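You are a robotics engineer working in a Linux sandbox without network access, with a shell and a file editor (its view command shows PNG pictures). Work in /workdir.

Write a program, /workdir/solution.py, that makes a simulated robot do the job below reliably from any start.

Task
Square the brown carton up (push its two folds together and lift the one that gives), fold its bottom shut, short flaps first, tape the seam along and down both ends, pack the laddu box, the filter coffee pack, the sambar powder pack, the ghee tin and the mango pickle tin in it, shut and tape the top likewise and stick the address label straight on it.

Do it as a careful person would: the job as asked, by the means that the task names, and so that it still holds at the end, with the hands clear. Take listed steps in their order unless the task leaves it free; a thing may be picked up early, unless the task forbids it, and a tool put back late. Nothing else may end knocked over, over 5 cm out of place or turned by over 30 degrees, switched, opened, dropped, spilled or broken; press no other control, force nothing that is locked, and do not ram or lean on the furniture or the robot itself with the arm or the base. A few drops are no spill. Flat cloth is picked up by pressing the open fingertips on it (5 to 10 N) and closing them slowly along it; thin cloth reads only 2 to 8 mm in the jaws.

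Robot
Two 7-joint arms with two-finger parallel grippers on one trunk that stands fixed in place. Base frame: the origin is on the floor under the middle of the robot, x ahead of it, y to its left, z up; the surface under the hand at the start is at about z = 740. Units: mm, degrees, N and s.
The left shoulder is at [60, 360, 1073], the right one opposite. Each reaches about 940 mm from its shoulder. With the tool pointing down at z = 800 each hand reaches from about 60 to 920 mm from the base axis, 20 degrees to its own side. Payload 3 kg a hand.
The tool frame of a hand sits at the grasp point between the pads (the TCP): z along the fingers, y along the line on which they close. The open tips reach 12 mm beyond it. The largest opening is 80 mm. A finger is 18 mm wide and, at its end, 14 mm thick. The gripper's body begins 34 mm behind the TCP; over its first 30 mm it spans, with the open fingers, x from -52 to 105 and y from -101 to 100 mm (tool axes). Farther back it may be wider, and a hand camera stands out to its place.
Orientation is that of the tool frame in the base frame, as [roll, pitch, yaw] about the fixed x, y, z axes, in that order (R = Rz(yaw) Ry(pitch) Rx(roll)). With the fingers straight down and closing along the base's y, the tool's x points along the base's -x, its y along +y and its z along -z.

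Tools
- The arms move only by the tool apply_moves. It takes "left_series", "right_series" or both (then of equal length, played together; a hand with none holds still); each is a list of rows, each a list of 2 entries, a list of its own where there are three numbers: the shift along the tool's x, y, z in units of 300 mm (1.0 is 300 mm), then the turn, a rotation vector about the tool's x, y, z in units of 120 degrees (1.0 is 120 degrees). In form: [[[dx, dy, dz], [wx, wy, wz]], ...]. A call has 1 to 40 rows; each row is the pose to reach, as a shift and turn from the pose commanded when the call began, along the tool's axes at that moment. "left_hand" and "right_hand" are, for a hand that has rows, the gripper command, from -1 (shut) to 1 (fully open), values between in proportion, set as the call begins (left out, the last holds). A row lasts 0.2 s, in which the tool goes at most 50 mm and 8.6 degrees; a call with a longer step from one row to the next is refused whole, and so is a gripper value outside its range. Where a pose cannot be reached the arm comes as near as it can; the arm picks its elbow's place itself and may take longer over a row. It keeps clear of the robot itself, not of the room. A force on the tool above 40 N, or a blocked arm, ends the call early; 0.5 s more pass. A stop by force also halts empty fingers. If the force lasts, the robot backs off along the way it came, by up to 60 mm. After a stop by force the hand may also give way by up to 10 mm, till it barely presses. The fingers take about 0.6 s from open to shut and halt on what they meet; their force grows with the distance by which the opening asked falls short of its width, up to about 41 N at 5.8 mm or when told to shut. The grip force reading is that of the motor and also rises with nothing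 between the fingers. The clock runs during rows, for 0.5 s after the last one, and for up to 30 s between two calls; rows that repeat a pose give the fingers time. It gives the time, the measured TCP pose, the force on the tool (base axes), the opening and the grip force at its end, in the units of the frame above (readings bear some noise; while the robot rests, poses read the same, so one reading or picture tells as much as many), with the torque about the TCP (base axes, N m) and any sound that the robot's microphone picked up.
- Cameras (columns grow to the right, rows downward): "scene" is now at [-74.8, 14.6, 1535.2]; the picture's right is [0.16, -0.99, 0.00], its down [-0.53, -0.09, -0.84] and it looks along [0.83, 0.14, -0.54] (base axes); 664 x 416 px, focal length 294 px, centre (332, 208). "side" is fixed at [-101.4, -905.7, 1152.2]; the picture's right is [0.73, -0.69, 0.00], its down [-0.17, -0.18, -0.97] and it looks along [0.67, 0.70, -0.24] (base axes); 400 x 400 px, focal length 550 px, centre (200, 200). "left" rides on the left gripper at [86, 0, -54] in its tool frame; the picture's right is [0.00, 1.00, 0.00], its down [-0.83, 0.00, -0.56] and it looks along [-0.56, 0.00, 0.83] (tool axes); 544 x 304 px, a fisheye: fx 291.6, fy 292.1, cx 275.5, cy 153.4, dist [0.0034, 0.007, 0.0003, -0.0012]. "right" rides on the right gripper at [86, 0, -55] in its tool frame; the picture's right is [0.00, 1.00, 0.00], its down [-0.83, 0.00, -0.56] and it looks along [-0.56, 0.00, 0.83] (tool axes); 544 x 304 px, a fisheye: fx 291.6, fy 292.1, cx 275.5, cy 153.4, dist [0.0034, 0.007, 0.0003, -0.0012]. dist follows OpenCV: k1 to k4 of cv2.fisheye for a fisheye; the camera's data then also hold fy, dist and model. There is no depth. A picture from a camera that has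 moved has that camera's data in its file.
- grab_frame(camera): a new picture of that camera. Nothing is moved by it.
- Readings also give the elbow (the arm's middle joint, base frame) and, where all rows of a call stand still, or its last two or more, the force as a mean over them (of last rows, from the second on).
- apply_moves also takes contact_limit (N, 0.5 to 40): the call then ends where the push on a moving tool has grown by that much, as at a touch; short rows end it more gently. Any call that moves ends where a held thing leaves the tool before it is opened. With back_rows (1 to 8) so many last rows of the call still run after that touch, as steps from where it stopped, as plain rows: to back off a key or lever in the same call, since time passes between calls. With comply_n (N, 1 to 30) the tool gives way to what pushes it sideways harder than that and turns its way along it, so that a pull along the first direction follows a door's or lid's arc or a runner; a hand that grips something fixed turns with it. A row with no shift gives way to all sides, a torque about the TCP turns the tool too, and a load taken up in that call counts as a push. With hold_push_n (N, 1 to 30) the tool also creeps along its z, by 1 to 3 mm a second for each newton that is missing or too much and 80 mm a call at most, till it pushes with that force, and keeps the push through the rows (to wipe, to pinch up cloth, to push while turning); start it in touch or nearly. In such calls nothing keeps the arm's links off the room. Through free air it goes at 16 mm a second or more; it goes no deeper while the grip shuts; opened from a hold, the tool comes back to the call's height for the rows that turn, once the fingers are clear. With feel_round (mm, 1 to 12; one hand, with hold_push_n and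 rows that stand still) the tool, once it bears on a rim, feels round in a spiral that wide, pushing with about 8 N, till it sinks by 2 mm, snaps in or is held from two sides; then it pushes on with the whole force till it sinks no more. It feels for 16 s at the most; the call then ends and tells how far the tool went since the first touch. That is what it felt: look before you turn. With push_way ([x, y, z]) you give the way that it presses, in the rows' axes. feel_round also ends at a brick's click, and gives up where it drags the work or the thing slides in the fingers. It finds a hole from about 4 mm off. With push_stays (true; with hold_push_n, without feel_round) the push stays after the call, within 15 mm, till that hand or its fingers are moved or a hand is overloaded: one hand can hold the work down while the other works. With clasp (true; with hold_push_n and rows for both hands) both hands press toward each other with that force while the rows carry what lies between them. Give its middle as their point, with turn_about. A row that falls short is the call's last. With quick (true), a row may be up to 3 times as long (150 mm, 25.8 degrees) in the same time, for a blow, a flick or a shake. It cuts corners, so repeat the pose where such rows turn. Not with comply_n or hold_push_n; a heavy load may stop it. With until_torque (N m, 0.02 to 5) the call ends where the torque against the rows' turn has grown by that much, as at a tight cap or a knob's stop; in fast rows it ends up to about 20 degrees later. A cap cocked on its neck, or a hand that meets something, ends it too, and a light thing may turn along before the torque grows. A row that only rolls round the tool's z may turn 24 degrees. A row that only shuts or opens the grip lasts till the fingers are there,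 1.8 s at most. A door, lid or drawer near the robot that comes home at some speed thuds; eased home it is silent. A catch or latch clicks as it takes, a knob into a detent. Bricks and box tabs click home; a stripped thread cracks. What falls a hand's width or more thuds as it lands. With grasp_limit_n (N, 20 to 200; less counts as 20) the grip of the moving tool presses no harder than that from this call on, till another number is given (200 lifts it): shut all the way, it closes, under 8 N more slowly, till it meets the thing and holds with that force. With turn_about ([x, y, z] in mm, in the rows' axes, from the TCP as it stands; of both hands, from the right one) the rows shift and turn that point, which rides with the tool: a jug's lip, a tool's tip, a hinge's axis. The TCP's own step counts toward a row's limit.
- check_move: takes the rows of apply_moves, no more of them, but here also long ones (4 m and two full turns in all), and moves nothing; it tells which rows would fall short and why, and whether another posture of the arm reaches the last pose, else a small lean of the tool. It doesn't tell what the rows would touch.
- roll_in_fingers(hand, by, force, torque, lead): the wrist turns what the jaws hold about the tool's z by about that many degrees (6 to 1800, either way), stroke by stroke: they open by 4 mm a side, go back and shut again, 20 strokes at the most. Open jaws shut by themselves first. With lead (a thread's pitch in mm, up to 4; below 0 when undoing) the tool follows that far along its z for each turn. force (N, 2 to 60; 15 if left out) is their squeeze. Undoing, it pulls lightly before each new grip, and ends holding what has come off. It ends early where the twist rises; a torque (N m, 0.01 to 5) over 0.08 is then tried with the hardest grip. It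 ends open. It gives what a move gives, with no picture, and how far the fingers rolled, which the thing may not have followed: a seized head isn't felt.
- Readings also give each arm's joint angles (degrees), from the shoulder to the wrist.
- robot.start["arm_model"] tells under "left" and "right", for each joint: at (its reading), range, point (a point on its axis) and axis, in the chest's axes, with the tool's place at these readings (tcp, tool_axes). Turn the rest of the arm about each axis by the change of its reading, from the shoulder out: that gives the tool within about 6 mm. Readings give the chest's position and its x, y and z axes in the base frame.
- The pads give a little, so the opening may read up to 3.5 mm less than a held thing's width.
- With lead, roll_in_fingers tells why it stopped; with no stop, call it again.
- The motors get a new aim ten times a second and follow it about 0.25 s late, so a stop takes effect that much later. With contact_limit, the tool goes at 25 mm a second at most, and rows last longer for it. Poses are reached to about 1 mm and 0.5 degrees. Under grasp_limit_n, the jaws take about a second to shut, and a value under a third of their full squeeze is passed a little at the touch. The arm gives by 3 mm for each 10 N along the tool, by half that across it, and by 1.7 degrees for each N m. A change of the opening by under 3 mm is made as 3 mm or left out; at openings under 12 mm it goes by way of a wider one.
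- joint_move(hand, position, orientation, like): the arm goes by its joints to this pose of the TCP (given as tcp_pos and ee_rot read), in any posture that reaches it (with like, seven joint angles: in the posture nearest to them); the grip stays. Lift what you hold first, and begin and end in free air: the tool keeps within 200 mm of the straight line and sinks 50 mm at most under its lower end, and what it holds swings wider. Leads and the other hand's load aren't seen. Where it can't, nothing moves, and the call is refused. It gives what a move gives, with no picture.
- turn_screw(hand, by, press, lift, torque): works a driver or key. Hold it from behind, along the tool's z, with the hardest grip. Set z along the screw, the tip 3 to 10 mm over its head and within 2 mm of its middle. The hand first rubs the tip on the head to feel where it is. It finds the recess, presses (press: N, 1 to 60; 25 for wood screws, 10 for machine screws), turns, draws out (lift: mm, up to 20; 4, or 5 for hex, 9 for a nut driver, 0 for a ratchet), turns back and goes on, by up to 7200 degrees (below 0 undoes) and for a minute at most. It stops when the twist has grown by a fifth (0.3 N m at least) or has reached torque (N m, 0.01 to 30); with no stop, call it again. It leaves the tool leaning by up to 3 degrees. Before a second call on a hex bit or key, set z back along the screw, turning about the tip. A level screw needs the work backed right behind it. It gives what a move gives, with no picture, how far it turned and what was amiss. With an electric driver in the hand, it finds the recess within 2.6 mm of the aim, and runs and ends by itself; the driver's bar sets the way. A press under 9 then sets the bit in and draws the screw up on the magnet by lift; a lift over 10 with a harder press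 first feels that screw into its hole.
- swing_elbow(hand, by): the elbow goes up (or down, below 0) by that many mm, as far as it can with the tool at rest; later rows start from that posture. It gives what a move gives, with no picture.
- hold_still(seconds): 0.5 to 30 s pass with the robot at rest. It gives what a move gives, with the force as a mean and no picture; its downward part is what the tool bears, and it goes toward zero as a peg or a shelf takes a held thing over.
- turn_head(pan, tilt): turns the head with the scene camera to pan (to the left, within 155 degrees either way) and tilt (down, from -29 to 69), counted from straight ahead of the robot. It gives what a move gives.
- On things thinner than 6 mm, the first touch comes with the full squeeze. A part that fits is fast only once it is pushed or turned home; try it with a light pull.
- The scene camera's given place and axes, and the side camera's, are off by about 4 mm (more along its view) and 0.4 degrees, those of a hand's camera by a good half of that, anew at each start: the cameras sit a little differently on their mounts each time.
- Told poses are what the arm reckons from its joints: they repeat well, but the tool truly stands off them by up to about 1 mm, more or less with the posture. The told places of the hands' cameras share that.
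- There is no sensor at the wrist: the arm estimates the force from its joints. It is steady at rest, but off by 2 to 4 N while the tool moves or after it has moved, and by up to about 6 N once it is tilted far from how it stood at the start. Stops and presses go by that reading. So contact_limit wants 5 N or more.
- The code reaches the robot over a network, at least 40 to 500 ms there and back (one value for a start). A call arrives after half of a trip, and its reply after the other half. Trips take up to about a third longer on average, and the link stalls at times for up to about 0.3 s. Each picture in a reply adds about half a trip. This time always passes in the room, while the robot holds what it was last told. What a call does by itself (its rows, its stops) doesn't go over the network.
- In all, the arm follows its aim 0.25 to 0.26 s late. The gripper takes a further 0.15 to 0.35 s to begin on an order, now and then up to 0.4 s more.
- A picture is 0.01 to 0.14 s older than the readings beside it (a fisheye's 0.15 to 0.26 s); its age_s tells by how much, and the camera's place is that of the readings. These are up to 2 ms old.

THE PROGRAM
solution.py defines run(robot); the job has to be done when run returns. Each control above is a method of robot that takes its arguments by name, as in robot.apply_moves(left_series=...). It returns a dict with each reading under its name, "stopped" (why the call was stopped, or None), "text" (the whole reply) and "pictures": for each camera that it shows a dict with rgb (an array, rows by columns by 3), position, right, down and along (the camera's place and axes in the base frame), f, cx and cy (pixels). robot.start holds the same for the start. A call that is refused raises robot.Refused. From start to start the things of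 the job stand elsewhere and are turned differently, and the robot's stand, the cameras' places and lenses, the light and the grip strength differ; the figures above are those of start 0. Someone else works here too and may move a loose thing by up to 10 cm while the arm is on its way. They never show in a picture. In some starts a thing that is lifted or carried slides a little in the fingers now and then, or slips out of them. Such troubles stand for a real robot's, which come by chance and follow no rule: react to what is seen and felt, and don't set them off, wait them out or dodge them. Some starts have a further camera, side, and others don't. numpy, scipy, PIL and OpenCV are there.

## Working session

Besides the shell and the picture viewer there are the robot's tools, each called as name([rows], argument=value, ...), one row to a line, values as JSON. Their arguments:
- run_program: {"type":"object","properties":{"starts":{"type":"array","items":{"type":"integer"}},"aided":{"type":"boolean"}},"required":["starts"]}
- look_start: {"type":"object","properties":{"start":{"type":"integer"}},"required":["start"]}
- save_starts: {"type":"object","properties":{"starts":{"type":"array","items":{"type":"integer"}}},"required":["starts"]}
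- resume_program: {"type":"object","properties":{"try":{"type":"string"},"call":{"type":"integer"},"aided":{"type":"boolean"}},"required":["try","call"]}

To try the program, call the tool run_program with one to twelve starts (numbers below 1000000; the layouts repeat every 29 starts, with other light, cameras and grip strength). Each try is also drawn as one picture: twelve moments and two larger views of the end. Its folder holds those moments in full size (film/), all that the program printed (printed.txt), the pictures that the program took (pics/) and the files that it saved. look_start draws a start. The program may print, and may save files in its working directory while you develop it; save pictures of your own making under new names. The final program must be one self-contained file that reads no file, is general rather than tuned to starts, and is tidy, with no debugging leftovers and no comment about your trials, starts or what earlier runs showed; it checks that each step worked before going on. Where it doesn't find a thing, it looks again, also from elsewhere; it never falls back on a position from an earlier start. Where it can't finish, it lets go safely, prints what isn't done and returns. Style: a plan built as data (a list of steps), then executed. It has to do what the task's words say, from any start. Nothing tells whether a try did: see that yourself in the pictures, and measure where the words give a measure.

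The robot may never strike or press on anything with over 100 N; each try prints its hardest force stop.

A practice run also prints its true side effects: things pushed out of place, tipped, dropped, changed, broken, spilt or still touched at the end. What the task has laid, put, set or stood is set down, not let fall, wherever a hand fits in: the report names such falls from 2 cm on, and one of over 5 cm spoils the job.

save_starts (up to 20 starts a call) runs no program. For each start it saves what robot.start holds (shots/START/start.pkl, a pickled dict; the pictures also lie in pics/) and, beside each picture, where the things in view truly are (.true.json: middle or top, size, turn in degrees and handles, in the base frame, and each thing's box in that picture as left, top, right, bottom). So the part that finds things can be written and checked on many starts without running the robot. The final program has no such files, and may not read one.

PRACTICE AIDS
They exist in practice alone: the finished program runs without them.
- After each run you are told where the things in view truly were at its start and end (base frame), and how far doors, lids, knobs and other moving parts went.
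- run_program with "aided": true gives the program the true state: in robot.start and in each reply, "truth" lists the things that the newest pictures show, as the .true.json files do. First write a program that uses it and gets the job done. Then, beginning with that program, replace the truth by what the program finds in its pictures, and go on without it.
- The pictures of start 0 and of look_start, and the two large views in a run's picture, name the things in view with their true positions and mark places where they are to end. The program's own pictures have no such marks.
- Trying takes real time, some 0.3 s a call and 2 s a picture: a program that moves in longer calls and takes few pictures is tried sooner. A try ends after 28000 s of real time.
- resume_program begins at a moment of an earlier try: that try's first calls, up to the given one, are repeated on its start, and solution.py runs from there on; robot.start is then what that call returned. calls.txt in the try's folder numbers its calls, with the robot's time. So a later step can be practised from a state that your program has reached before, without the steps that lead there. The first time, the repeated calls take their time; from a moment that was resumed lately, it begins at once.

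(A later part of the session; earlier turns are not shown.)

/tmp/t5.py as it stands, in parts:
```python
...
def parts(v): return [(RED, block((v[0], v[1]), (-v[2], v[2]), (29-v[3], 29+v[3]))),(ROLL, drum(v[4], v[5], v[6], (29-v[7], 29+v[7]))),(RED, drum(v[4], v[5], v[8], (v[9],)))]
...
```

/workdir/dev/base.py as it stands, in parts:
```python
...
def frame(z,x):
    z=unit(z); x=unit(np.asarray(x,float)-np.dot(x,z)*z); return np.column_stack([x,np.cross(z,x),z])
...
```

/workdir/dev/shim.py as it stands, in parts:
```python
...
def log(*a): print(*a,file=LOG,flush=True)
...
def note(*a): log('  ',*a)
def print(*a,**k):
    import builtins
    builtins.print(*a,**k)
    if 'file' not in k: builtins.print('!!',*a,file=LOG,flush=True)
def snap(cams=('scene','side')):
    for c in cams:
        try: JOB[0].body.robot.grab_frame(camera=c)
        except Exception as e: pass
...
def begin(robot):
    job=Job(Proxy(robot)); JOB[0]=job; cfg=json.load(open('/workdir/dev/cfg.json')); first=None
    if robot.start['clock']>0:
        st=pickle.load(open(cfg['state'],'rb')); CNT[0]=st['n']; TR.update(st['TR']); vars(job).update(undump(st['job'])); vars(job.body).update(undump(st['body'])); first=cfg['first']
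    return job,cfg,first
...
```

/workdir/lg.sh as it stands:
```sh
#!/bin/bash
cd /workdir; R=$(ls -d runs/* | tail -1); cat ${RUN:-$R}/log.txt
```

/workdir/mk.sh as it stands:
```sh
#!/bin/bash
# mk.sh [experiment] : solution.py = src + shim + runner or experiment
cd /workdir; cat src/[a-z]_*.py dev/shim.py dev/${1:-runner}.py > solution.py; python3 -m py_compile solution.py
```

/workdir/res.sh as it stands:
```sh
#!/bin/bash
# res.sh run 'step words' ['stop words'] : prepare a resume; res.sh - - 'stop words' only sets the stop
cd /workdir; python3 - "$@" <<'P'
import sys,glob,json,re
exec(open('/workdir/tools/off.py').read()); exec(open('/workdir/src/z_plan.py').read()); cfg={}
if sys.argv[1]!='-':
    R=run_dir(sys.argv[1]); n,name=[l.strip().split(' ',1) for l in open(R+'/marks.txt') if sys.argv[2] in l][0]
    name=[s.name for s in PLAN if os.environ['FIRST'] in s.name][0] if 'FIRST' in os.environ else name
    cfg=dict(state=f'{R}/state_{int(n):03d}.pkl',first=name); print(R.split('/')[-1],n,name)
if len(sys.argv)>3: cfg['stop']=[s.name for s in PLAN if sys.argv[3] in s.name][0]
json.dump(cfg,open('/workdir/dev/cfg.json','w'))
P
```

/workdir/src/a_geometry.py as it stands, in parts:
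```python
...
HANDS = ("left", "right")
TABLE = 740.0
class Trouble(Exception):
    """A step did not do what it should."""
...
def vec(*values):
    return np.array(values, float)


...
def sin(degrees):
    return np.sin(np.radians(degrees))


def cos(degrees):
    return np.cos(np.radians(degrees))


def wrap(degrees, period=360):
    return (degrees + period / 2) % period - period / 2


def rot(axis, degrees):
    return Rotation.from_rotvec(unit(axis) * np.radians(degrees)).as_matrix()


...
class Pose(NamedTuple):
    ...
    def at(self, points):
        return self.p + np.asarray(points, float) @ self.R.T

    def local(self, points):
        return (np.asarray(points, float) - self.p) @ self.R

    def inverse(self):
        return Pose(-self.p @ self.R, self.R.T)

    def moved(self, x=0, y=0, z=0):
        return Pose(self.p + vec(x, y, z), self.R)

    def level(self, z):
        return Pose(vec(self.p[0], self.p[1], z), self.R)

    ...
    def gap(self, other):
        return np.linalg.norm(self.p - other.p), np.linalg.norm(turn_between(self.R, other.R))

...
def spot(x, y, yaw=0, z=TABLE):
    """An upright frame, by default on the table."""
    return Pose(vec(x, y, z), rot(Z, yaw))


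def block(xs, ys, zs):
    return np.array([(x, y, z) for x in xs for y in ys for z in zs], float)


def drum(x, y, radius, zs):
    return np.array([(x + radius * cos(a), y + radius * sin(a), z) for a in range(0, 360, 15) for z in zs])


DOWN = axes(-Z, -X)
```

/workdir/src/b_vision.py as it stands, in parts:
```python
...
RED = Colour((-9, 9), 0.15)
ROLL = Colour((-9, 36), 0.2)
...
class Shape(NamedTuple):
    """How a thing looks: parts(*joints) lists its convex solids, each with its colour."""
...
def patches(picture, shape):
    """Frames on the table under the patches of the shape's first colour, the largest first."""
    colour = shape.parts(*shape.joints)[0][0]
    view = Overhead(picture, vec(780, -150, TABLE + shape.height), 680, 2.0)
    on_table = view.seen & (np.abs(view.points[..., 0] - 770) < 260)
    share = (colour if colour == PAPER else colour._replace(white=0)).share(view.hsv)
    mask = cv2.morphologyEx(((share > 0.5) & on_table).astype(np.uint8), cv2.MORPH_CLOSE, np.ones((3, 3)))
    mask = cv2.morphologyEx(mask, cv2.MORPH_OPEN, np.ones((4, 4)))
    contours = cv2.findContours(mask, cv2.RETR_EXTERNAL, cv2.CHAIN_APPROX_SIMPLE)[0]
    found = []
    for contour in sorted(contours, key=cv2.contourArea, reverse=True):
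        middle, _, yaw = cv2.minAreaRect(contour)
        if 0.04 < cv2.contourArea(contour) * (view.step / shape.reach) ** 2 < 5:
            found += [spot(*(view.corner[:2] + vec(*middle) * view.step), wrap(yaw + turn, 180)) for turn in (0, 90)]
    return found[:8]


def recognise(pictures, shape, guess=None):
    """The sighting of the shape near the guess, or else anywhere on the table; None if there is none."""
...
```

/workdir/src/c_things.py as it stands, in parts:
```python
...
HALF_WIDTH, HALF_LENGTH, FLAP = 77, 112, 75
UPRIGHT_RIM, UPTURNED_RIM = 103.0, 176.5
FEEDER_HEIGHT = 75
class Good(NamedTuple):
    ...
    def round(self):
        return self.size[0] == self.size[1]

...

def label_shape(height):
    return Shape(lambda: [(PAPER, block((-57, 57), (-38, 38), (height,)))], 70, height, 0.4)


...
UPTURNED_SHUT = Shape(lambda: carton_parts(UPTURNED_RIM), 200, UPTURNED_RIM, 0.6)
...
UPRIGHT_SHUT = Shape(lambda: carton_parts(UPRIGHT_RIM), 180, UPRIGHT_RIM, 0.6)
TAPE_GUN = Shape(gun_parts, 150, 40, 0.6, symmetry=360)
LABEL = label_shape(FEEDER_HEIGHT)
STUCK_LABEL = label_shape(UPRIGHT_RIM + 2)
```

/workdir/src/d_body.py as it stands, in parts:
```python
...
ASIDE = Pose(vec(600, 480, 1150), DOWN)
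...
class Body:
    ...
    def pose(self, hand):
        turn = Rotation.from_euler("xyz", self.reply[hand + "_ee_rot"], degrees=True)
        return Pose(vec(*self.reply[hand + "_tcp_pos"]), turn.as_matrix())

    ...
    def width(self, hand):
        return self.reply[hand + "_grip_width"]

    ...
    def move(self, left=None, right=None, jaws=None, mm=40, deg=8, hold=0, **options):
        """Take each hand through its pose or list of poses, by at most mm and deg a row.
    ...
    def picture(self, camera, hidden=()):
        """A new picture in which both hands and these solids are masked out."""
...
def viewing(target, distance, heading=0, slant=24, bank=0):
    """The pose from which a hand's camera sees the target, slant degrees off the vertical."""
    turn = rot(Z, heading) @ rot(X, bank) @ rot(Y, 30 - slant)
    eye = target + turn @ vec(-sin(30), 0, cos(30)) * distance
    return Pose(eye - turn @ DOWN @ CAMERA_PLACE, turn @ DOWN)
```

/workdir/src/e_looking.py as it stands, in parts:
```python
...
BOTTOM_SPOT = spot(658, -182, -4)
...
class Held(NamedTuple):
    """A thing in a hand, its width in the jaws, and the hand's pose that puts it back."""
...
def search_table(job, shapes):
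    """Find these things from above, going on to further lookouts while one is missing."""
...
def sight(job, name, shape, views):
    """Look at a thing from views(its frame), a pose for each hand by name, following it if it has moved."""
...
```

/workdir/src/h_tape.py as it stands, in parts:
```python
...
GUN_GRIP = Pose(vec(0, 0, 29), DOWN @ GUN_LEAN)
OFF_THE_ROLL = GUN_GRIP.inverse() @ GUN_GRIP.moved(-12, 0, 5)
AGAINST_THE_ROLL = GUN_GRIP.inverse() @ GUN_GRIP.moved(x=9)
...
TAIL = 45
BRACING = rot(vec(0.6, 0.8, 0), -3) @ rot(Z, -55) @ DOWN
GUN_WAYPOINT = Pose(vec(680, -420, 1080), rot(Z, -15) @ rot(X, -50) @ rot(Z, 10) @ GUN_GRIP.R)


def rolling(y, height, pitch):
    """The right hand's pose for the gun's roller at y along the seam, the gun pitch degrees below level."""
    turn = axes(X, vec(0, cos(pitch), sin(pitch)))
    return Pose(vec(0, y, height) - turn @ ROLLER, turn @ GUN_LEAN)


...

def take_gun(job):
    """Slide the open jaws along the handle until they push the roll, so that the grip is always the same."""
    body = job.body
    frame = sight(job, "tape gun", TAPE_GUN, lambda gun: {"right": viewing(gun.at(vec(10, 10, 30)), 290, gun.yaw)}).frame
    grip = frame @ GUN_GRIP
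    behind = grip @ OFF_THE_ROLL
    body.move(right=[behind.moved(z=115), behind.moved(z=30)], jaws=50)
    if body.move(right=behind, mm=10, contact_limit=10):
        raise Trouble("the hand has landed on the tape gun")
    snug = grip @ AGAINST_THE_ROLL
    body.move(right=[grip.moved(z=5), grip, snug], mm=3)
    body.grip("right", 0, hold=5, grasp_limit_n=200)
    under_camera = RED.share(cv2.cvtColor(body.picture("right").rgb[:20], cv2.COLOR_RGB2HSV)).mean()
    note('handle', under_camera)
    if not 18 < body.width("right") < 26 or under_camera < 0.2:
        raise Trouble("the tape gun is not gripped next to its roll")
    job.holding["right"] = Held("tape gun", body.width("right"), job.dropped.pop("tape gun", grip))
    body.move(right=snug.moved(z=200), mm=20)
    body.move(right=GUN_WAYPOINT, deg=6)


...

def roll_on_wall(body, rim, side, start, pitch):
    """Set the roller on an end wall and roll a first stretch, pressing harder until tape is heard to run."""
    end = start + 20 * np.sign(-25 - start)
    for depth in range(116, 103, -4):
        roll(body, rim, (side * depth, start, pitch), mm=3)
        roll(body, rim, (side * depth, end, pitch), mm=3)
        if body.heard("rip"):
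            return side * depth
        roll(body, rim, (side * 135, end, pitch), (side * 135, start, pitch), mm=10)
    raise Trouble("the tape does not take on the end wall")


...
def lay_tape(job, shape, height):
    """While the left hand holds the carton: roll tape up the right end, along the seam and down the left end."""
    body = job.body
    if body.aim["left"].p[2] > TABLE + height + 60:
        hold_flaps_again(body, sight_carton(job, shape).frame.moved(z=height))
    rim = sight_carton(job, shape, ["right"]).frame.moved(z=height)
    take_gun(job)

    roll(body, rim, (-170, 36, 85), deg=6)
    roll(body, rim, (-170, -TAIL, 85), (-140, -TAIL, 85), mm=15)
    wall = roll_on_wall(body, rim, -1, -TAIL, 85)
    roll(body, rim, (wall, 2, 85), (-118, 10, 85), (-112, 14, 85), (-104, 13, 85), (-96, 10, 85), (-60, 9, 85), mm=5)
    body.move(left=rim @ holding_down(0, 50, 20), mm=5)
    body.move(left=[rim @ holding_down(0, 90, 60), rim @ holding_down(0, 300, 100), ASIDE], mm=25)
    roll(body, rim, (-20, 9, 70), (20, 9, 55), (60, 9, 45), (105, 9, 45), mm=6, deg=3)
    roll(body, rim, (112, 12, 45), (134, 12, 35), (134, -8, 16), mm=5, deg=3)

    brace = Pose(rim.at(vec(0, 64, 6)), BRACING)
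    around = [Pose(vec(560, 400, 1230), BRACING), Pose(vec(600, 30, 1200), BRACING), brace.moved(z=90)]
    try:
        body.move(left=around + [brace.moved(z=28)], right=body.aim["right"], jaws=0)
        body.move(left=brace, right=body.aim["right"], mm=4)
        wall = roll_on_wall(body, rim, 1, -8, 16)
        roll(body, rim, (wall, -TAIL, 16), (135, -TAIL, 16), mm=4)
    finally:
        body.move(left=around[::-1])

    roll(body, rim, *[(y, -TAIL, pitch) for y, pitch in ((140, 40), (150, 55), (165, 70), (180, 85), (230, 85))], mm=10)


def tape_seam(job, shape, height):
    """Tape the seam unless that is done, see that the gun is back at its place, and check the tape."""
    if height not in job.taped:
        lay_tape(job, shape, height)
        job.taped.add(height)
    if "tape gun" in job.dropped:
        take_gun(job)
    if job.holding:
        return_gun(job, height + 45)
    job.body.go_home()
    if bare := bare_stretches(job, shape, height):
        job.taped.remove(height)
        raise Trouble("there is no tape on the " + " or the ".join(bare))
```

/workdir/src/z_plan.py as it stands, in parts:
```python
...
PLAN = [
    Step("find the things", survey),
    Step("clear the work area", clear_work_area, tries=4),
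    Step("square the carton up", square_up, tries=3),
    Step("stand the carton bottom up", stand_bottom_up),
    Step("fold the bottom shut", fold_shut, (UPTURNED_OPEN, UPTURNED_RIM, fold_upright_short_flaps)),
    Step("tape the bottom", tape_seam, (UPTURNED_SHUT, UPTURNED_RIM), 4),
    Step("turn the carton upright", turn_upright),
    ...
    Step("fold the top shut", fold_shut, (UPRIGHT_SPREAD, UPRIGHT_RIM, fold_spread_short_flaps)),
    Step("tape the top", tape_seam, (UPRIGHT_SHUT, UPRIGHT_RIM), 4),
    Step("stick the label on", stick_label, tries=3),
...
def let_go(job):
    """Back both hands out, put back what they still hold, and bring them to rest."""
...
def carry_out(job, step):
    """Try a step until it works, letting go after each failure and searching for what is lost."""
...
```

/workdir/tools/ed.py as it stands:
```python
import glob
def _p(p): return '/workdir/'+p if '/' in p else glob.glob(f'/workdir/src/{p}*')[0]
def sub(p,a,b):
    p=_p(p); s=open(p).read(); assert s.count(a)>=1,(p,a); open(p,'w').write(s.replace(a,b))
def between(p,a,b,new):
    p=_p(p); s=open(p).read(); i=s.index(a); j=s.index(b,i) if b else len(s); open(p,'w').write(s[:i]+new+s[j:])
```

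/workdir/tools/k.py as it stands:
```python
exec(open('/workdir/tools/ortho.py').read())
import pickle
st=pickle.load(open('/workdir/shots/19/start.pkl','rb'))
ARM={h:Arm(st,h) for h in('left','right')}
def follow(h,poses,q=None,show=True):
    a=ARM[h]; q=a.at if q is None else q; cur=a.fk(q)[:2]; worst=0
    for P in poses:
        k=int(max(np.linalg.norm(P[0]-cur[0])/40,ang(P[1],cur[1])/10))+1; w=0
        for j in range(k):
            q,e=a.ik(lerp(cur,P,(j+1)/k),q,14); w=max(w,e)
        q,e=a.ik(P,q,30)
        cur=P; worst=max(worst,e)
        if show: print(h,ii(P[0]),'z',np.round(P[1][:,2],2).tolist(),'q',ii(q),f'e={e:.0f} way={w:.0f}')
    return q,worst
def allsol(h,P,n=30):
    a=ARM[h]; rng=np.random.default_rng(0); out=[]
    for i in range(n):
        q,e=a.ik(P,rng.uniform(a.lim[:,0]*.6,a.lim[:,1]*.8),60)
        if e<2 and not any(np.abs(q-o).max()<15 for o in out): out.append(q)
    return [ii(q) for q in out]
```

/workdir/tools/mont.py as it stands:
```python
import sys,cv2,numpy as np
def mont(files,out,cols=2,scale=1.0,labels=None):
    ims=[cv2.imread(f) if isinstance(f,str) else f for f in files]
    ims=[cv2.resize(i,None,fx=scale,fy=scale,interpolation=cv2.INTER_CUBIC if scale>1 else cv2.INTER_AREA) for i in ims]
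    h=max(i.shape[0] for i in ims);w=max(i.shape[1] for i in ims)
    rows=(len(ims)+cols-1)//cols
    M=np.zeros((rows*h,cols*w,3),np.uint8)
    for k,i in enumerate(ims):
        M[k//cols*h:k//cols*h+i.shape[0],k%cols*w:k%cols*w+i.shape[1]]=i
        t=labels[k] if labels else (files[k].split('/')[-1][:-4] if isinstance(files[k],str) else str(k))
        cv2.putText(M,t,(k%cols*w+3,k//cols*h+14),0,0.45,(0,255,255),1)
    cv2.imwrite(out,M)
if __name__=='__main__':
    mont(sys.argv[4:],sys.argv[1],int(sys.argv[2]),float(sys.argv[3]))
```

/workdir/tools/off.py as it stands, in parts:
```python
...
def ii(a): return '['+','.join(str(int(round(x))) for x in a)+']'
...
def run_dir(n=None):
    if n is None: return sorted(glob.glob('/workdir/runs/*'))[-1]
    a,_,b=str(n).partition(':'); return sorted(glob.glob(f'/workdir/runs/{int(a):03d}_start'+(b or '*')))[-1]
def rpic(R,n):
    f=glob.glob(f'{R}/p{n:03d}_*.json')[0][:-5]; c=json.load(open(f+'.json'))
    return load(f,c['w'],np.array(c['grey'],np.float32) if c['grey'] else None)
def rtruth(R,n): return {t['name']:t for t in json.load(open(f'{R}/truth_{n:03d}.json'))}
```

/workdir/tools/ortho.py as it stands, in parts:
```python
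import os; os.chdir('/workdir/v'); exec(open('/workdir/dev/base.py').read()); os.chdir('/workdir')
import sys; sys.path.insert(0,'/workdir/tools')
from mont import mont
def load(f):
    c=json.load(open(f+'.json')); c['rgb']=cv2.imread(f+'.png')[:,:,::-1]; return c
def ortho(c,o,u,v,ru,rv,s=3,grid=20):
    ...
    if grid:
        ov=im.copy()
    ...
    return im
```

View /workdir/v/m.png

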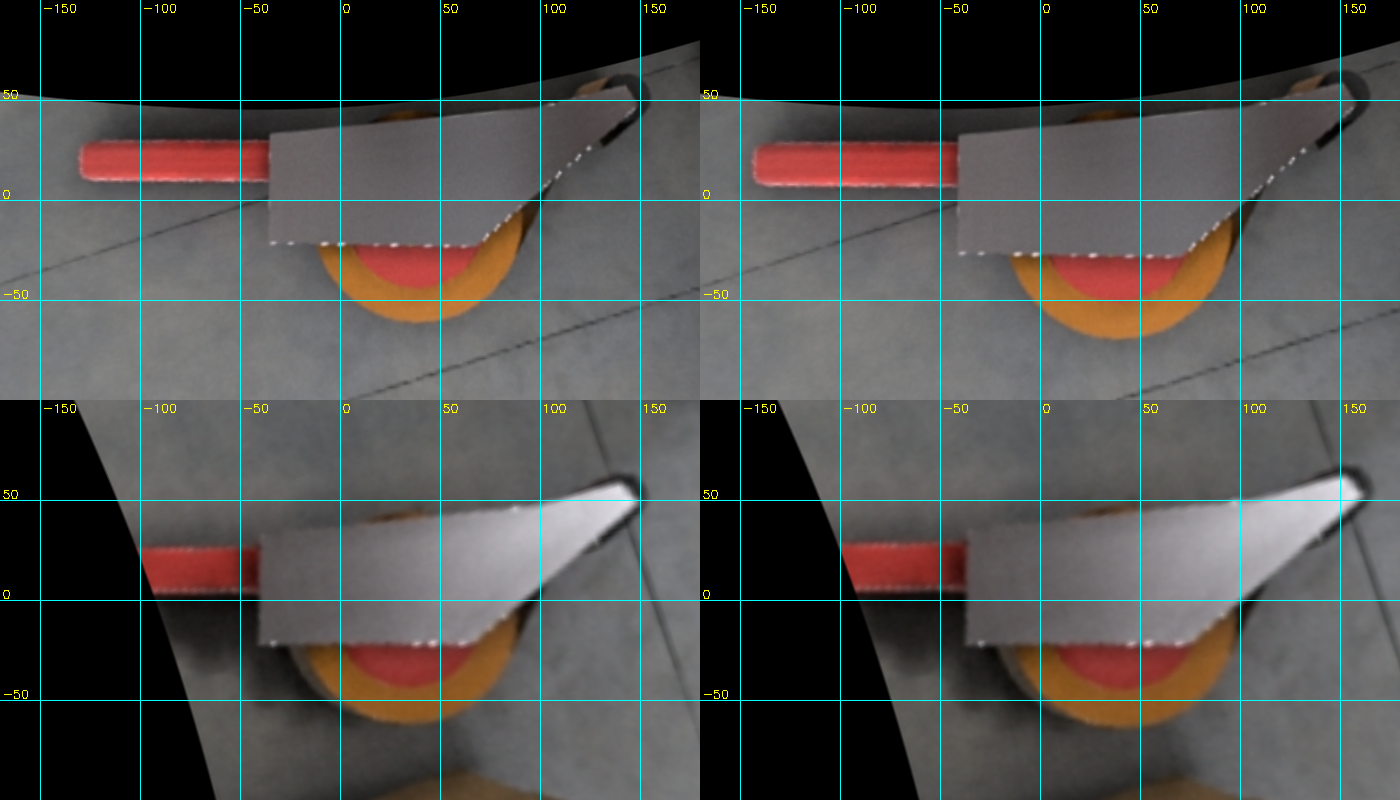

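```bash
cd /workdir && cat > /tmp/t.py <<'E'
exec(open('/workdir/tools/off.py').read()); exec(open('/workdir/tools/k.py').read())
print(ARM['right'].lim.tolist())
def G(x,y,yaw,pitch,nose): return Pose(vec(x,y,740+nose+29*cos(pitch)+185*sin(pitch)),rot(Z,yaw)@rot(Y,pitch)@GUN_GRIP.R)
q0=np.array([-12,38,-1,97,2,27,-3.])
rim=BOTTOM_SPOT.moved(z=UPTURNED_RIM)
tape=[rim@rolling(*s) for s in ((-170,-45,85),(-116,2,85),(-60,9,85),(20,9,55),(105,9,45),(134,-8,16),(116,-45,16),(180,-45,85),(180,45,85),(-170,45,85))]
for sg in (1,-1):
    P=[G(760,-520,0,0,0),G(720,-500,0,0,90)]+[G(690,-480,sg*y,p,60) for y,p in ((30,15),(60,30),(90,45),(120,60),(150,75),(175,88))]
    print(sg); follow('right',P+tape+P[::-1],q0)
print('old'); follow('right',[G(760,-520,0,0,0),G(760,-520,0,0,200),GUN_WAYPOINT,rim@rolling(-170,36,85)]+tape[:1],q0)
E
python3 /tmp/t.py; grep -h "q\[" runs/091_start9[03]/log.txt | grep -i "red" | cut -c1-160 | head
```

```text
[[-164.0, 164.0], [-99.0, 99.0], [-164.0, 164.0], [6.0, 174.0], [-164.0, 164.0], [-33.0, 179.0], [-209.0, 119.0]]
1
right [760,-520,769] z [0.32, 0.0, -0.95] q [-14,49,2,98,11,15,-23] e=0 way=0
right [720,-500,859] z [0.32, 0.0, -0.95] q [-10,32,-1,112,14,18,-24] e=0 way=0
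right [690,-480,876] z [0.05, 0.03, -1.0] q [-10,29,-2,109,5,39,-45] e=0 way=0
right [690,-480,918] z [-0.1, -0.17, -0.98] q [-6,28,-2,102,-12,55,-61] e=0 way=0
right [690,-480,951] z [-0.0, -0.45, -0.89] q [-3,23,-3,107,-33,52,-74] e=0 way=0
right [690,-480,975] z [0.33, -0.57, -0.75] q [-3,16,-3,118,-63,36,-76] e=0 way=0
right [690,-480,986] z [0.72, -0.42, -0.55] q [-11,14,-1,120,-122,17,-46] e=0 way=0
right [690,-480,986] z [0.93, -0.08, -0.35] q [-32,14,21,123,-164,26,2] e=83 way=80
right [645,-369,1047] z [0.94, -0.09, -0.32] q [0,-1,-1,133,-164,24,-14] e=14 way=67
right [649,-315,1094] z [0.94, -0.09, -0.32] q [4,-5,0,131,-152,19,-29] e=0 way=0
right [653,-260,1101] z [0.94, -0.09, -0.32] q [8,-4,2,130,-139,22,-39] e=0 way=0
right [664,-90,1086] z [0.93, -0.25, -0.26] q [25,9,7,120,-108,48,-87] e=0 way=0
right [672,21,1071] z [0.93, -0.29, -0.22] q [37,22,6,105,-100,60,-101] e=0 way=0
right [678,108,988] z [0.92, -0.37, -0.09] q [49,44,1,85,-98,73,-125] e=0 way=0
right [677,91,951] z [0.92, -0.37, -0.09] q [49,46,0,88,-100,73,-121] e=0 way=0
right [669,-20,1047] z [0.94, -0.09, -0.32] q [29,17,6,114,-111,42,-55] e=0 way=0
right [669,-20,1137] z [0.94, -0.09, -0.32] q [28,10,7,112,-101,39,-68] e=0 way=0
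right [645,-369,1137] z [0.94, -0.09, -0.32] q [4,-8,-7,127,-162,11,-23] e=0 way=0
right [690,-480,986] z [0.93, -0.08, -0.35] q [-31,14,20,123,-164,26,2] e=84 way=84
right [690,-480,986] z [0.72, -0.42, -0.55] q [-12,14,0,120,-122,17,-46] e=0 way=21
right [690,-480,975] z [0.33, -0.57, -0.75] q [-4,16,-2,118,-63,36,-76] e=0 way=0
right [690,-480,951] z [-0.0, -0.45, -0.89] q [-3,23,-2,107,-33,52,-74] e=0 way=0
right [690,-480,918] z [-0.1, -0.17, -0.98] q [-6,28,-2,102,-12,55,-61] e=0 way=0
right [690,-480,876] z [0.05, 0.03, -1.0] q [-9,29,-2,109,5,39,-45] e=0 way=0
right [720,-500,859] z [0.32, 0.0, -0.95] q [-9,33,-2,112,15,18,-25] e=0 way=0
right [760,-520,769] z [0.32, 0.0, -0.95] q [-12,49,-1,97,16,16,-27] e=0 way=0
-1
right [760,-520,769] z [0.32, 0.0, -0.95] q [-14,49,2,98,11,15,-23] e=0 way=0
right [720,-500,859] z [0.32, 0.0, -0.95] q [-10,32,-1,112,14,18,-24] e=0 way=0
right [690,-480,876] z [0.05, -0.03, -1.0] q [-6,29,-5,109,2,38,18] e=0 way=0
right [690,-480,918] z [-0.1, 0.17, -0.98] q [-10,30,-3,98,12,60,41] e=0 way=0
right [690,-480,951] z [-0.0, 0.45, -0.89] q [-15,28,-3,98,29,66,58] e=0 way=0
right [690,-480,975] z [0.33, 0.57, -0.75] q [-17,21,-2,110,54,55,66] e=0 way=0
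right [690,-480,986] z [0.72, 0.42, -0.55] q [-14,14,-2,122,94,37,57] e=0 way=0
right [690,-480,986] z [0.93, 0.08, -0.35] q [-8,13,-4,124,147,31,24] e=0 way=0
right [645,-369,1047] z [0.94, -0.09, -0.32] q [-3,-1,2,133,164,24,-14] e=83 way=83
right [649,-315,1094] z [0.94, -0.09, -0.32] q [-14,-5,18,129,164,18,-27] e=142 way=143
right [653,-260,1101] z [0.94, -0.09, -0.32] q [-12,-4,21,129,164,21,-38] e=179 way=183
right [664,-90,1086] z [0.93, -0.25, -0.26] q [18,3,18,138,164,54,-74] e=415 way=413
right [672,21,1071] z [0.93, -0.29, -0.22] q [-3,16,53,138,164,74,-85] e=525 way=522
right [678,108,988] z [0.92, -0.37, -0.09] q [-1,99,94,91,164,112,-167] e=116 way=354
right [677,91,951] z [0.92, -0.37, -0.09] q [-4,99,90,94,164,112,-164] e=125 way=125
right [669,-20,1047] z [0.94, -0.09, -0.32] q [-31,99,100,127,164,102,-113] e=238 way=238
right [669,-20,1137] z [0.94, -0.09, -0.32] q [-24,99,112,127,164,107,-123] e=271 way=271
right [645,-369,1137] z [0.94, -0.09, -0.32] q [-85,99,104,153,164,77,-130] e=300 way=300
right [690,-480,986] z [0.93, 0.08, -0.35] q [-21,13,9,124,147,29,21] e=0 way=279
right [690,-480,986] z [0.72, 0.42, -0.55] q [-13,14,-2,122,94,37,57] e=0 way=0
right [690,-480,975] z [0.33, 0.57, -0.75] q [-16,21,-3,110,54,55,66] e=0 way=0
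right [690,-480,951] z [-0.0, 0.45, -0.89] q [-15,28,-3,98,29,66,58] e=0 way=0
right [690,-480,918] z [-0.1, 0.17, -0.98] q [-10,30,-3,98,11,60,41] e=0 way=0
right [690,-480,876] z [0.05, -0.03, -1.0] q [-7,29,-3,109,1,38,19] e=0 way=0
right [720,-500,859] z [0.32, 0.0, -0.95] q [-13,32,2,112,10,17,-21] e=0 way=0
right [760,-520,769] z [0.32, 0.0, -0.95] q [-13,49,0,98,14,15,-25] e=0 way=0
old
right [760,-520,769] z [0.32, 0.0, -0.95] q [-14,49,2,98,11,15,-23] e=0 way=0
right [760,-520,969] z [0.32, 0.0, -0.95] q [-11,28,-3,101,10,34,-20] e=0 way=0
right [680,-420,1080] z [0.12, -0.75, -0.65] q [7,12,-1,108,-54,69,28] e=0 way=0
right [645,-369,1128] z [0.94, -0.09, -0.32] q [3,-7,-5,128,-163,13,-22] e=0 way=0
right [645,-369,1047] z [0.94, -0.09, -0.32] q [0,-1,-1,133,-164,24,-14] e=14 way=14
```

```bash
cd /workdir && cat > /tmp/e.py <<'E'
exec(open('/workdir/tools/ed.py').read())
sub('c_things','''def label_shape(height):''','''def flipped_gun_parts():
    """The tape gun on its other side: its grey plate hides all but the handle and a segment of the roll."""
    roll = drum(69, -26, 55.5, (50,))
    return [(RED, block((-117.5, -9), (-12, 12), (10, 34))), (ROLL, roll[roll[:, 1] < -39])]


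def label_shape(height):''')
sub('c_things','''LABEL = label_shape(FEEDER_HEIGHT)''','''FLIPPED_GUN = Shape(flipped_gun_parts, 150, 40, 0.6, symmetry=360)
LABEL = label_shape(FEEDER_HEIGHT)''')
sub('b_vision','''    colour = shape.parts(*shape.joints)[0][0]
''','''    colour, solid = shape.parts(*shape.joints)[0]
    one_way = shape.symmetry == 360
''')
sub('b_vision','''            found += [spot(*(view.corner[:2] + vec(*middle) * view.step), wrap(yaw + turn, 180)) for turn in (0, 90)]
    return found[:8]''','''            found.append([spot(*(view.corner[:2] + vec(*middle) * view.step), yaw + turn)
                          @ spot(-solid[:, 0].mean() * one_way, 0, 0, 0) for turn in range(0, 180 + 180 * one_way, 90)])
    return sum(found[:4], [])''')
between('h_tape','GUN_WAYPOINT =','def rolling','''UPENDING = [Pose(vec(670, -480, TABLE + height + 29 * cos(pitch) + 185 * sin(pitch)),
                 rot(Z, 2 * pitch) @ rot(Y, pitch) @ GUN_GRIP.R)
            for pitch, height in ((0, 95), (15, 95), (30, 70), (45, 60), (60, 60), (75, 60))]
BUTT, HANGING = -100, 285  # where the gun's butt is gripped, and how far its nose then hangs down


''')
between('h_tape','def take_gun','def roll_on_wall','''def sight_gun(job, shape):
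    def views(gun):
        return {"right": viewing(gun.at(vec(10, 10, 30)), 290, wrap(gun.yaw, 180))}

    return sight(job, "tape gun", shape, views).frame


def grips_gun_at_roll(body):
    """Whether the handle reaches back under the hand's camera, as it does when gripped next to the roll."""
    share = RED.share(cv2.cvtColor(body.picture("right").rgb[:20], cv2.COLOR_RGB2HSV)).mean()
    note('handle', share)
    return share > 0.2


def take_gun(job):
    """Slide the open jaws along the handle until they push the roll, so that the grip is always the same."""
    body = job.body
    grip = sight_gun(job, TAPE_GUN) @ GUN_GRIP
    behind = grip @ OFF_THE_ROLL
    body.move(right=[behind.moved(z=115), behind.moved(z=30)], jaws=50)
    if body.move(right=behind, mm=10, contact_limit=10):
        raise Trouble("the hand has landed on the tape gun")
    snug = grip @ AGAINST_THE_ROLL
    body.move(right=[grip.moved(z=5), grip, snug], mm=3)
    body.grip("right", 0, hold=5, grasp_limit_n=200)
    if not 18 < body.width("right") < 26 or not grips_gun_at_roll(body):
        raise Trouble("the tape gun is not gripped next to its roll")
    job.holding["right"] = Held("tape gun", body.width("right"), job.dropped.pop("tape gun", grip))
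    body.move(right=snug.moved(z=95), mm=20)


def lay_gun_down(job, place, turn):
    """The gun hangs by its butt: stand its nose on the table, tip it back hub up and slide it to its place."""
    body = job.body
    arc = [place @ Pose(vec(-HANGING * cos(pitch), 0, HANGING * sin(pitch) + 29 * cos(pitch)), rot(Y, -25) @ turn)
           for pitch in range(90, 29, -10)]
    end = place @ Pose(vec(BUTT, 0, 29), rot(Y, -10) @ turn)
    body.move(right=[arc[0].level(body.aim["right"].p[2]), arc[0].moved(z=20)], mm=20, deg=6)
    body.move(right=arc + [end.moved(z=20), end], mm=10)
    body.grip("right", 50)
    body.move(right=end.moved(z=250))
    job.places["tape gun"] = place


def return_gun(job, clearance=UPTURNED_RIM + FLAP + 30):
    """Carry the gun back over the carton and lay it in its place."""
    body, grip, floor = job.body, job.holding["right"].origin, job.places["carton"]
    y = min(230, floor.local(body.aim["right"].p)[1])
    upended = body.aim["right"].R[0, 2] > 0.9
    if upended:
        roll(body, floor, (y, clearance, 85))
    slid = not grips_gun_at_roll(body)
    if upended:
        roll(body, floor, *[(along, clearance + 135 * slid, 85) for along in (y, -180)])
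    way = [pose for pose in UPENDING[::-1] if pose.R[2, 0] < body.aim["right"].R[2, 0] - 0.1]
    if slid:
        body.move(right=[pose.level(TABLE + HANGING + 100) for pose in way + [grip]], deg=6)
        job.dropped["tape gun"] = job.holding.pop("right").origin
        lay_gun_down(job, grip @ GUN_GRIP.inverse(), DOWN)
        return
    body.move(right=way + [grip.moved(z=95), grip.moved(z=25)], deg=6)
    body.move(right=grip.moved(z=-3), mm=4, contact_limit=8)
    body.grip("right", 50)
    del job.holding["right"]
    job.places["tape gun"] = grip @ GUN_GRIP.inverse()
    body.move(right=[grip.moved(z=5), grip @ OFF_THE_ROLL, (grip @ OFF_THE_ROLL).moved(z=250)])


def fetch_gun(job):
    """Find the gun that has slipped. Unless it lies hub up near its place, bring it there hanging by its butt."""
    body, place = job.body, job.dropped["tape gun"] @ GUN_GRIP.inverse()
    shape = TAPE_GUN
    try:
        search_table(job, {"tape gun": shape})
    except Trouble:
        shape = FLIPPED_GUN
        search_table(job, {"tape gun": shape})
    x, y, _ = place.local(job.places["tape gun"].p)
    if shape is TAPE_GUN and abs(x) < 90 and -130 < y < 40 and place.gap(job.places["tape gun"])[1] < 50:
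        return
    body.move(left=ASIDE)
    gun = sight_gun(job, shape)
    heading = wrap(gun.yaw, 180)
    butt = Pose(gun.at(vec(BUTT, 0, 29 if shape is TAPE_GUN else 20)), rot(Z, heading) @ DOWN)
    body.move(right=[butt.level(1000), butt.moved(z=45)], jaws=50)
    if body.move(right=butt, mm=10, contact_limit=10):
        raise Trouble("the hand does not get to the tape gun's butt")
    body.grip("right", 0, hold=5, grasp_limit_n=200)
    if not 18 < body.width("right") < 26:
        raise Trouble("the tape gun's butt is not in the jaws")
    beyond_carton = job.places["carton"].local(butt.p)[1] > -180
    hanging = butt.level(TABLE + HANGING + 60 + UPTURNED_RIM * beyond_carton)
    body.move(right=hanging, mm=12)
    hub_behind = (abs(wrap(gun.yaw - heading)) > 90) == (shape is TAPE_GUN)
    if hub_behind:  # the wrist does not quite make the half turn
        place = spot(*place.p[:2], min(place.yaw, -15))
    spun = place.yaw + 180 * hub_behind
    body.move(right=[Pose(hanging.p + (place.level(hanging.p[2]).p - hanging.p) * share,
                          rot(Z, heading + (spun - heading) * share) @ DOWN) for share in (0.5, 1)], mm=20)
    lay_gun_down(job, place, rot(Z, 180 * hub_behind) @ DOWN)


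''')
sub('h_tape','''    roll(body, rim, (-170, 36, 85), deg=6)
    roll(body, rim, (-170, -TAIL, 85), (-140, -TAIL, 85), mm=15)
''','''    body.move(right=UPENDING, deg=6)
    roll(body, rim, (-165, -TAIL, 85), (-140, -TAIL, 85), mm=15, deg=6)
    if not grips_gun_at_roll(body):
        raise Trouble("the tape gun has slid in the fingers")
''')
sub('h_tape','''    if height not in job.taped:
        lay_tape(job, shape, height)
        job.taped.add(height)
    if "tape gun" in job.dropped:
        take_gun(job)
    if job.holding:
        return_gun(job, height + 45)
''','''    if "tape gun" in job.dropped:
        fetch_gun(job)
    if height not in job.taped:
        lay_tape(job, shape, height)
        job.taped.add(height)
        return_gun(job, height + 45)
    if "tape gun" in job.dropped:
        take_gun(job)
        return_gun(job)
''')
sub('z_plan','(UPTURNED_SHUT, UPTURNED_RIM), 4)','(UPTURNED_SHUT, UPTURNED_RIM), 6)')
sub('z_plan','(UPRIGHT_SHUT, UPRIGHT_RIM), 4)','(UPRIGHT_SHUT, UPRIGHT_RIM), 6)')
E
python3 /tmp/e.py && cat > /tmp/t.py <<'E'
exec(open('/workdir/tools/off.py').read())
for r,n in (('91:88',118),('91:88',130),('91:88',133),('91:94',129),('91:94',132),('91:88',82),('79:60',118),('79:60',137),('91:90',2),('91:90',5),('91:100',5)):
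    R=run_dir(r)
    try: pic=rpic(R,n)
    except Exception as e: print(r,n,'no'); continue
    g=rtruth(R,n).get('red tape gun'); t=time.time()
    for s in (TAPE_GUN,FLIPPED_GUN):
        f=recognise([pic],s._replace(least_match=0))
        print(r,n,s is FLIPPED_GUN,f and (ii(f.frame.p[:2]),round(f.frame.yaw),round(float(f.match),2),round(float(f.seen),2), g and spot(*g['centre'][:2],g['yaw']).local(f.frame.p)[:2]),g and (g['yaw'],g['tilt']),round(time.time()-t,1))
E
python3 /tmp/t.py; grep -n "^1[01][0-9] " runs/091_start88/calls.txt | sed -n 8,20p | cut -c1-100
```

```text
91:88 118 False ('[632,-662]', -108, 0.12, 1.0, array([-136.2,   17.5])) (72.0, 176) 0.5
91:88 118 True ('[666,-562]', 71, 0.92, 1.0, array([-30.1,  16.1])) (72.0, 176) 0.8
91:88 130 False ('[804,200]', 61, 0.35, 0.99, None) None 0.7
91:88 130 True ('[658,-561]', 70, 0.9, 1.0, None) None 1.2
91:88 133 False ('[821,87]', -121, 0.32, 1.0, None) None 0.8
91:88 133 True ('[655,-563]', 70, 0.94, 1.0, None) None 1.2
91:94 129 False ('[784,332]', -96, 0.42, 0.94, array([-80.5, 704.4])) (-19.0, 175) 1.0
91:94 129 True ('[610,-333]', -20, 0.91, 1.0, array([-28.9,  18.4])) (-19.0, 175) 1.5
91:94 132 False None None 1.0
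91:94 132 True ('[608,-333]', -18, 0.82, 1.0, None) None 1.5
91:88 82 False ('[766,-525]', -12, 0.92, 0.96, None) None 0.5
91:88 82 True ('[660,-503]', 168, 0.9, 1.0, None) None 0.8
79:60 118 False ('[740,92]', -115, 0.25, 1.0, None) None 0.9
79:60 118 True ('[581,-556]', -70, 0.39, 1.0, None) None 1.4
79:60 137 False None None 0.9
79:60 137 True ('[523,-594]', 98, 0.8, 1.0, None) None 1.4
91:90 2 no
91:90 5 False ('[714,-493]', 3, 0.88, 1.0, array([-33.7, -19.1])) (3.0, 0) 0.9
91:90 5 True ('[589,-503]', -176, 0.73, 1.0, array([-159.5,  -22.4])) (3.0, 0) 1.5
91:100 5 False ('[722,-752]', 10, 0.89, 1.0, None) None 1.0
91:100 5 True ('[716,-730]', 32, 0.5, 1.0, None) None 1.5
107:107 247.8 s apply_moves
108:108 255.4 s apply_moves
109:109 255.4 s grab_frame
110:110 255.5 s grab_frame
111:111 257.3 s apply_moves
112:112 258.1 s apply_moves
113:113 259.8 s apply_moves
114:114 261.6 s apply_moves
115:115 265.7 s joint_move
116:116 268.5 s joint_move
117:117 270.7 s apply_moves
118:118 270.7 s grab_frame
119:119 271.5 s grab_frame
```

```bash
cd /workdir && cat > dev/exp.py <<'E'
def run(robot):
    job,cfg,first=begin(robot); body=job.body
    body.aim={h:body.pose(h) for h in HANDS}
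    job.holding['right']=Held('tape gun',22,job.places['tape gun']@GUN_GRIP); job.taped.add(UPTURNED_RIM)
    let_go(job)
    step=[s for s in PLAN if s.name==first][0]
    log(carry_out(job,step)); snap()
E
./res.sh 91:88 'tape the bottom'; ./mk.sh exp
```

```text
091_start88 78 tape the bottom
```

resume_program(try="091_start88", call=108, aided=true)

```text
start 88: the program ran to its end; ended at 468 s after 173 calls; force stops 0; side effects: parcel gun on the floor; picture: runs/092_start88/film.png
truly, at the start (base frame, mm): brown carton middle [692.0, -106.0, 742.0], turned -77.0 degrees; laddu box middle [633.0, 288.0, 757.0], turned 5.0 degrees; brown carton inside top [649.0, -116.0, 818.0], turned -77.0 degrees; filter coffee pack middle [658.0, 123.0, 758.0], turned -9.0 degrees; sambar powder pack middle [823.0, 266.0, 755.0], turned -9.0 degrees; ghee tin middle [758.0, 144.0, 760.0], turned -66.0 degrees; mango pickle tin middle [868.0, 174.0, 760.0], turned -81.0 degrees; address label middle [894.0, -286.0, 815.0], turned -86.0 degrees; brown carton back bottom flap middle [638.0, -272.0, 751.0], turned to 0.0 degrees (shut 90.0, open 0.0); brown carton front bottom flap middle [606.0, -125.0, 742.0], turned to 0.0 degrees (shut 90.0, open 0.0); brown carton left bottom flap middle [602.0, -90.0, 748.0], turned to 0.0 degrees (shut 90.0, open 0.0); brown carton right bottom flap middle [650.0, -305.0, 744.0], turned to -0.0 degrees (shut 90.0, open 0.0); brown carton back wall middle [725.0, -252.0, 751.0], turned to 178.0 degrees (shut 90.0, open 0.0); brown carton left wall middle [685.0, -72.0, 748.0], turned to 2.0 degrees (shut 90.0, open 0.0); brown carton right wall middle [733.0, -287.0, 744.0], turned to 2.0 degrees (shut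 90.0, open 0.0); brown carton back top flap middle [812.0, -233.0, 751.0], turned to 0.0 degrees (shut 90.0, open 0.0)
truly, at the end (base frame, mm): brown carton middle [587.0, -185.0, 866.0], turned -94.0 degrees; laddu box middle [633.0, 288.0, 757.0], turned 5.0 degrees; brown carton inside top [664.0, -191.0, 911.0], turned -94.0 degrees; filter coffee pack middle [658.0, 123.0, 758.0], turned -9.0 degrees; sambar powder pack middle [823.0, 266.0, 755.0], turned -9.0 degrees; ghee tin middle [758.0, 144.0, 760.0], turned -66.0 degrees; mango pickle tin middle [868.0, 174.0, 760.0], turned -81.0 degrees; address label middle [894.0, -286.0, 815.0], turned -86.0 degrees; brown carton right bottom flap middle [658.0, -264.0, 913.0], turned to 90.0 degrees (shut 90.0, open 0.0); brown carton front bottom flap middle [625.0, -188.0, 917.0], turned to 90.3 degrees (shut 90.0, open 0.0); brown carton right wall middle [656.0, -302.0, 866.0], turned to 90.5 degrees (shut 90.0, open 0.0); brown carton back bottom flap middle [703.0, -193.0, 917.0], turned to 90.3 degrees (shut 90.0, open 0.0); brown carton left bottom flap middle [670.0, -117.0, 913.0], turned to 90.0 degrees (shut 90.0, open 0.0); brown carton back wall middle [741.0, -195.0, 866.0], turned to 89.5 degrees (shut 90.0, open 0.0); brown carton left wall middle [673.0, -79.0, 866.0], turned to 90.5 degrees (shut 90.0, open 0.0); brown carton right top flap middle [655.0, -302.0, 782.0], turned to 0.0 degrees (shut 90.0, open 0.0)
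truly, parts that move: brown carton back bottom flap turns from 90 (shut) to 0 (open) degrees: 0 at the start, 0 to 90.3 on the way, 90.3 at the end; brown carton front bottom flap turns from 90 (shut) to 0 (open) degrees: 0 at the start, 0 to 90.3 on the way, 90.3 at the end; brown carton left bottom flap turns from 90 (shut) to 0 (open) degrees: 0 at the start, 0 to 141 on the way, 90 at the end; brown carton right bottom flap turns from 90 (shut) to 0 (open) degrees: -0 at the start, -0.1 to 134.8 on the way, 90 at the end; brown carton back wall turns from 90 (shut) to 0 (open) degrees: 178 at the start, 45.8 to 178 on the way, 89.5 at the end; brown carton left wall turns from 90 (shut) to 0 (open) degrees: 2 at the start, 2 to 134.2 on the way, 90.5 at the end; brown carton right wall turns from 90 (shut) to 0 (open) degrees: 2 at the start, 2 to 134.2 on the way, 90.5 at the end; brown carton back top flap turns from 90 (shut) to 0 (open) degrees: 0 at the start, -0.1 to 2.6 on the way, 1.2 at the end
Trouble in 'tape the bottom': the tape gun is not to be seen at its place
Trouble in 'tape the bottom': cannot find the tape gun
Trouble in 'tape the bottom': cannot find the tape gun
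Trouble in 'tape the bottom': cannot find the tape gun
Trouble in 'tape the bottom': cannot find the tape gun
Trouble in 'tape the bottom': cannot find the tape gun
```

```bash
cd /workdir && ./lg.sh | cut -c1-210 | sed 's/C\[[^ ]* //' | head -70
```

```text
#79 R[766,-525,965] w0.0 g34 |  
#80 L[560,400,1230] |  red[695,-538,767]73t176 
#81 R[766,-525,965] w14.0 |  
#82 R[766,-525,1050] |  red[693,-537,767]73t175 
#83 Jr [7,-4,-4,111,0,72,2] 
#84 Jl [20,4,3,101,0,74,23] 
#85 Jl [20,4,3,101,0,74,23] 
#86 Jr [7,-4,-5,111,0,72,2] 
#87 L[600,130,1150] w79.9 R[600,-340,1149] w79.7 |  
#90 L[531,1,1180] w79.9 R[531,-469,1180] w79.7 |  
#93 L[669,239,1150] w79.9 R[669,-232,1150] w79.7 |  
#97 Jr [2,-4,0,111,0,73,2] 
#98 Jl [19,4,4,101,0,74,24] 
#99 L[600,130,1150] w79.9 R[600,-340,1150] w79.7 |  
#102 L[600,480,1150] |  
#103 R[638,-584,972] |  red[683,-538,767]71t176 
   see FLIPPED_GUN [657,-556] 70.3  m0.92 s1.00 err[ 172.4 -365.7] 74.3 
#105 R[623,-651,805] w49.7 |  
#106 R[623,-651,759] |  
#107 R[623,-651,760] w22.0 g44 |  
#108 R[623,-651,1085] F[0,2,-4] |  red[675,-557,1018]70t148 
#109 R[765,-524,1085] |  red[669,-480,1015]164t146 
#110 R[764,-524,1045] F[0,1,-4] |  red[706,-491,937]165t121 
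#111 R[584,-475,857] F[-6,1,0] |  red[505,-438,765]166t133 
#112 R[667,-499,770] F[-3,0,4] |  red[548,-450,766]166t178 
#113 R[667,-500,770] w50.0 |  red[544,-451,767]166t171 
#114 R[667,-499,1019] |   heard: thud, thud
#115 R[740,-507,972] |  
   see TAPE_GUN NONE [('[488,-338]', 0.0, np.float64(0.0)), ('[488,-338]', 0.0, np.float64(0.0))]
!! Trouble in 'tape the bottom': the tape gun is not to be seen at its place
#117 L[600,480,1150] |  
#118 R[740,-507,972] w64.1 |  
#119 R[739,-507,1050] |  
#120 Jr [-2,-4,4,112,0,72,2] 
#121 Jl [19,5,5,101,-1,75,24] 
#122 Jl [18,4,5,101,0,74,23] 
#123 Jr [-2,-4,4,111,0,72,2] 
#124 L[600,130,1150] w79.9 R[600,-340,1150] w79.9 |  
#127 L[530,0,1180] w79.9 R[531,-469,1180] w79.9 |  
#130 L[670,238,1150] w79.9 R[670,-232,1150] w79.9 |  
!! Trouble in 'tape the bottom': cannot find the tape gun
#134 L[670,240,1150] |  
#135 R[670,-230,1150] |  
#136 Jr [2,-4,0,111,0,72,2] 
#137 Jl [18,4,6,101,0,74,24] 
#138 Jl [18,5,6,101,0,74,24] 
#139 Jr [2,-4,0,111,0,72,2] 
#140 L[600,130,1150] w79.9 R[600,-340,1150] w79.9 |  
#143 L[530,0,1180] w79.9 R[530,-470,1180] w79.9 |  
#146 L[670,238,1150] w79.9 R[670,-232,1150] w79.9 |  
#150 Jr [2,-4,1,111,0,72,2] 
#151 Jl [17,4,6,101,0,74,23] 
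#152 L[600,130,1150] w79.9 R[600,-340,1150] w79.9 |  
#155 L[530,0,1179] w79.9 R[530,-470,1180] w79.9 |  
#158 L[670,239,1150] w79.9 R[670,-230,1151] w79.9 |  
!! Trouble in 'tape the bottom': cannot find the tape gun
#162 L[670,240,1150] |  
#163 R[670,-230,1150] |  
#164 Jr [1,-4,1,112,0,72,2] 
#165 Jl [17,5,7,101,-1,74,23] 
#166 Jl [17,4,7,101,-1,74,24] 
#167 Jr [1,-4,1,111,0,72,2] 
#168 L[600,130,1150] w79.9 R[600,-340,1150] w79.9 |  
#171 L[530,0,1180] w79.9 R[530,-469,1180] w79.9 |  
#174 L[670,241,1150] w79.9 R[671,-229,1150] w79.9 |  
#178 Jr [1,-4,1,111,0,72,2] 
#179 Jl [16,4,7,101,-1,74,24] 
#180 L[600,130,1150] w79.9 R[600,-340,1150] w79.9 |  
#183 L[530,-1,1180] w79.9 R[530,-470,1180] w79.9 |  
#186 L[670,238,1150] w79.9 R[670,-232,1150] w79.9 |  
```

```bash
cd /workdir && cat > /tmp/e.py <<'E'
exec(open('/workdir/tools/ed.py').read())
sub('h_tape','''    arc = [place @ Pose(vec(-HANGING * cos(pitch), 0, HANGING * sin(pitch) + 29 * cos(pitch)), rot(Y, -25) @ turn)
           for pitch in range(90, 29, -10)]''','''    arc = [place @ Pose(rot(Y, pitch) @ vec(-HANGING, 0, 29), rot(Y, -20 - pitch / 5) @ turn) for pitch in range(90, 29, -10)]''')
sub('h_tape','''    butt = Pose(gun.at(vec(BUTT, 0, 29 if shape is TAPE_GUN else 20)), rot(Z, heading) @ DOWN)
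''','''    butt = gun @ Pose(vec(BUTT, 0, 29 if shape is TAPE_GUN else 21), rot(Y, -20) @ rot(Z, heading - gun.yaw) @ DOWN)
''')
sub('h_tape','''    body.grip("right", 0, hold=5, grasp_limit_n=200)
    if not 18 < body.width("right") < 26:
        raise Trouble("the tape gun's butt''','''    body.grip("right", 0, hold=6, grasp_limit_n=20)  # lightly, so that the gun swings down in the fingers
    if not 18 < body.width("right") < 26:
        raise Trouble("the tape gun's butt''')
E
python3 /tmp/e.py; ./mk.sh exp; cat > lq.sh <<'E'
#!/bin/bash
# lq.sh [from pattern] [lines]: short newest log
cd /workdir; ./lg.sh | sed -n "/${1:-#}/,\$p" | grep -v '^#[0-9]* J[lr]' | sed 's/C\[[^ ]* //; s/ lw=8[5-9]//; s/stopped in row//' | cut -c1-${3:-170} | head -${2:-50}
E
```

```text
(no output)
```

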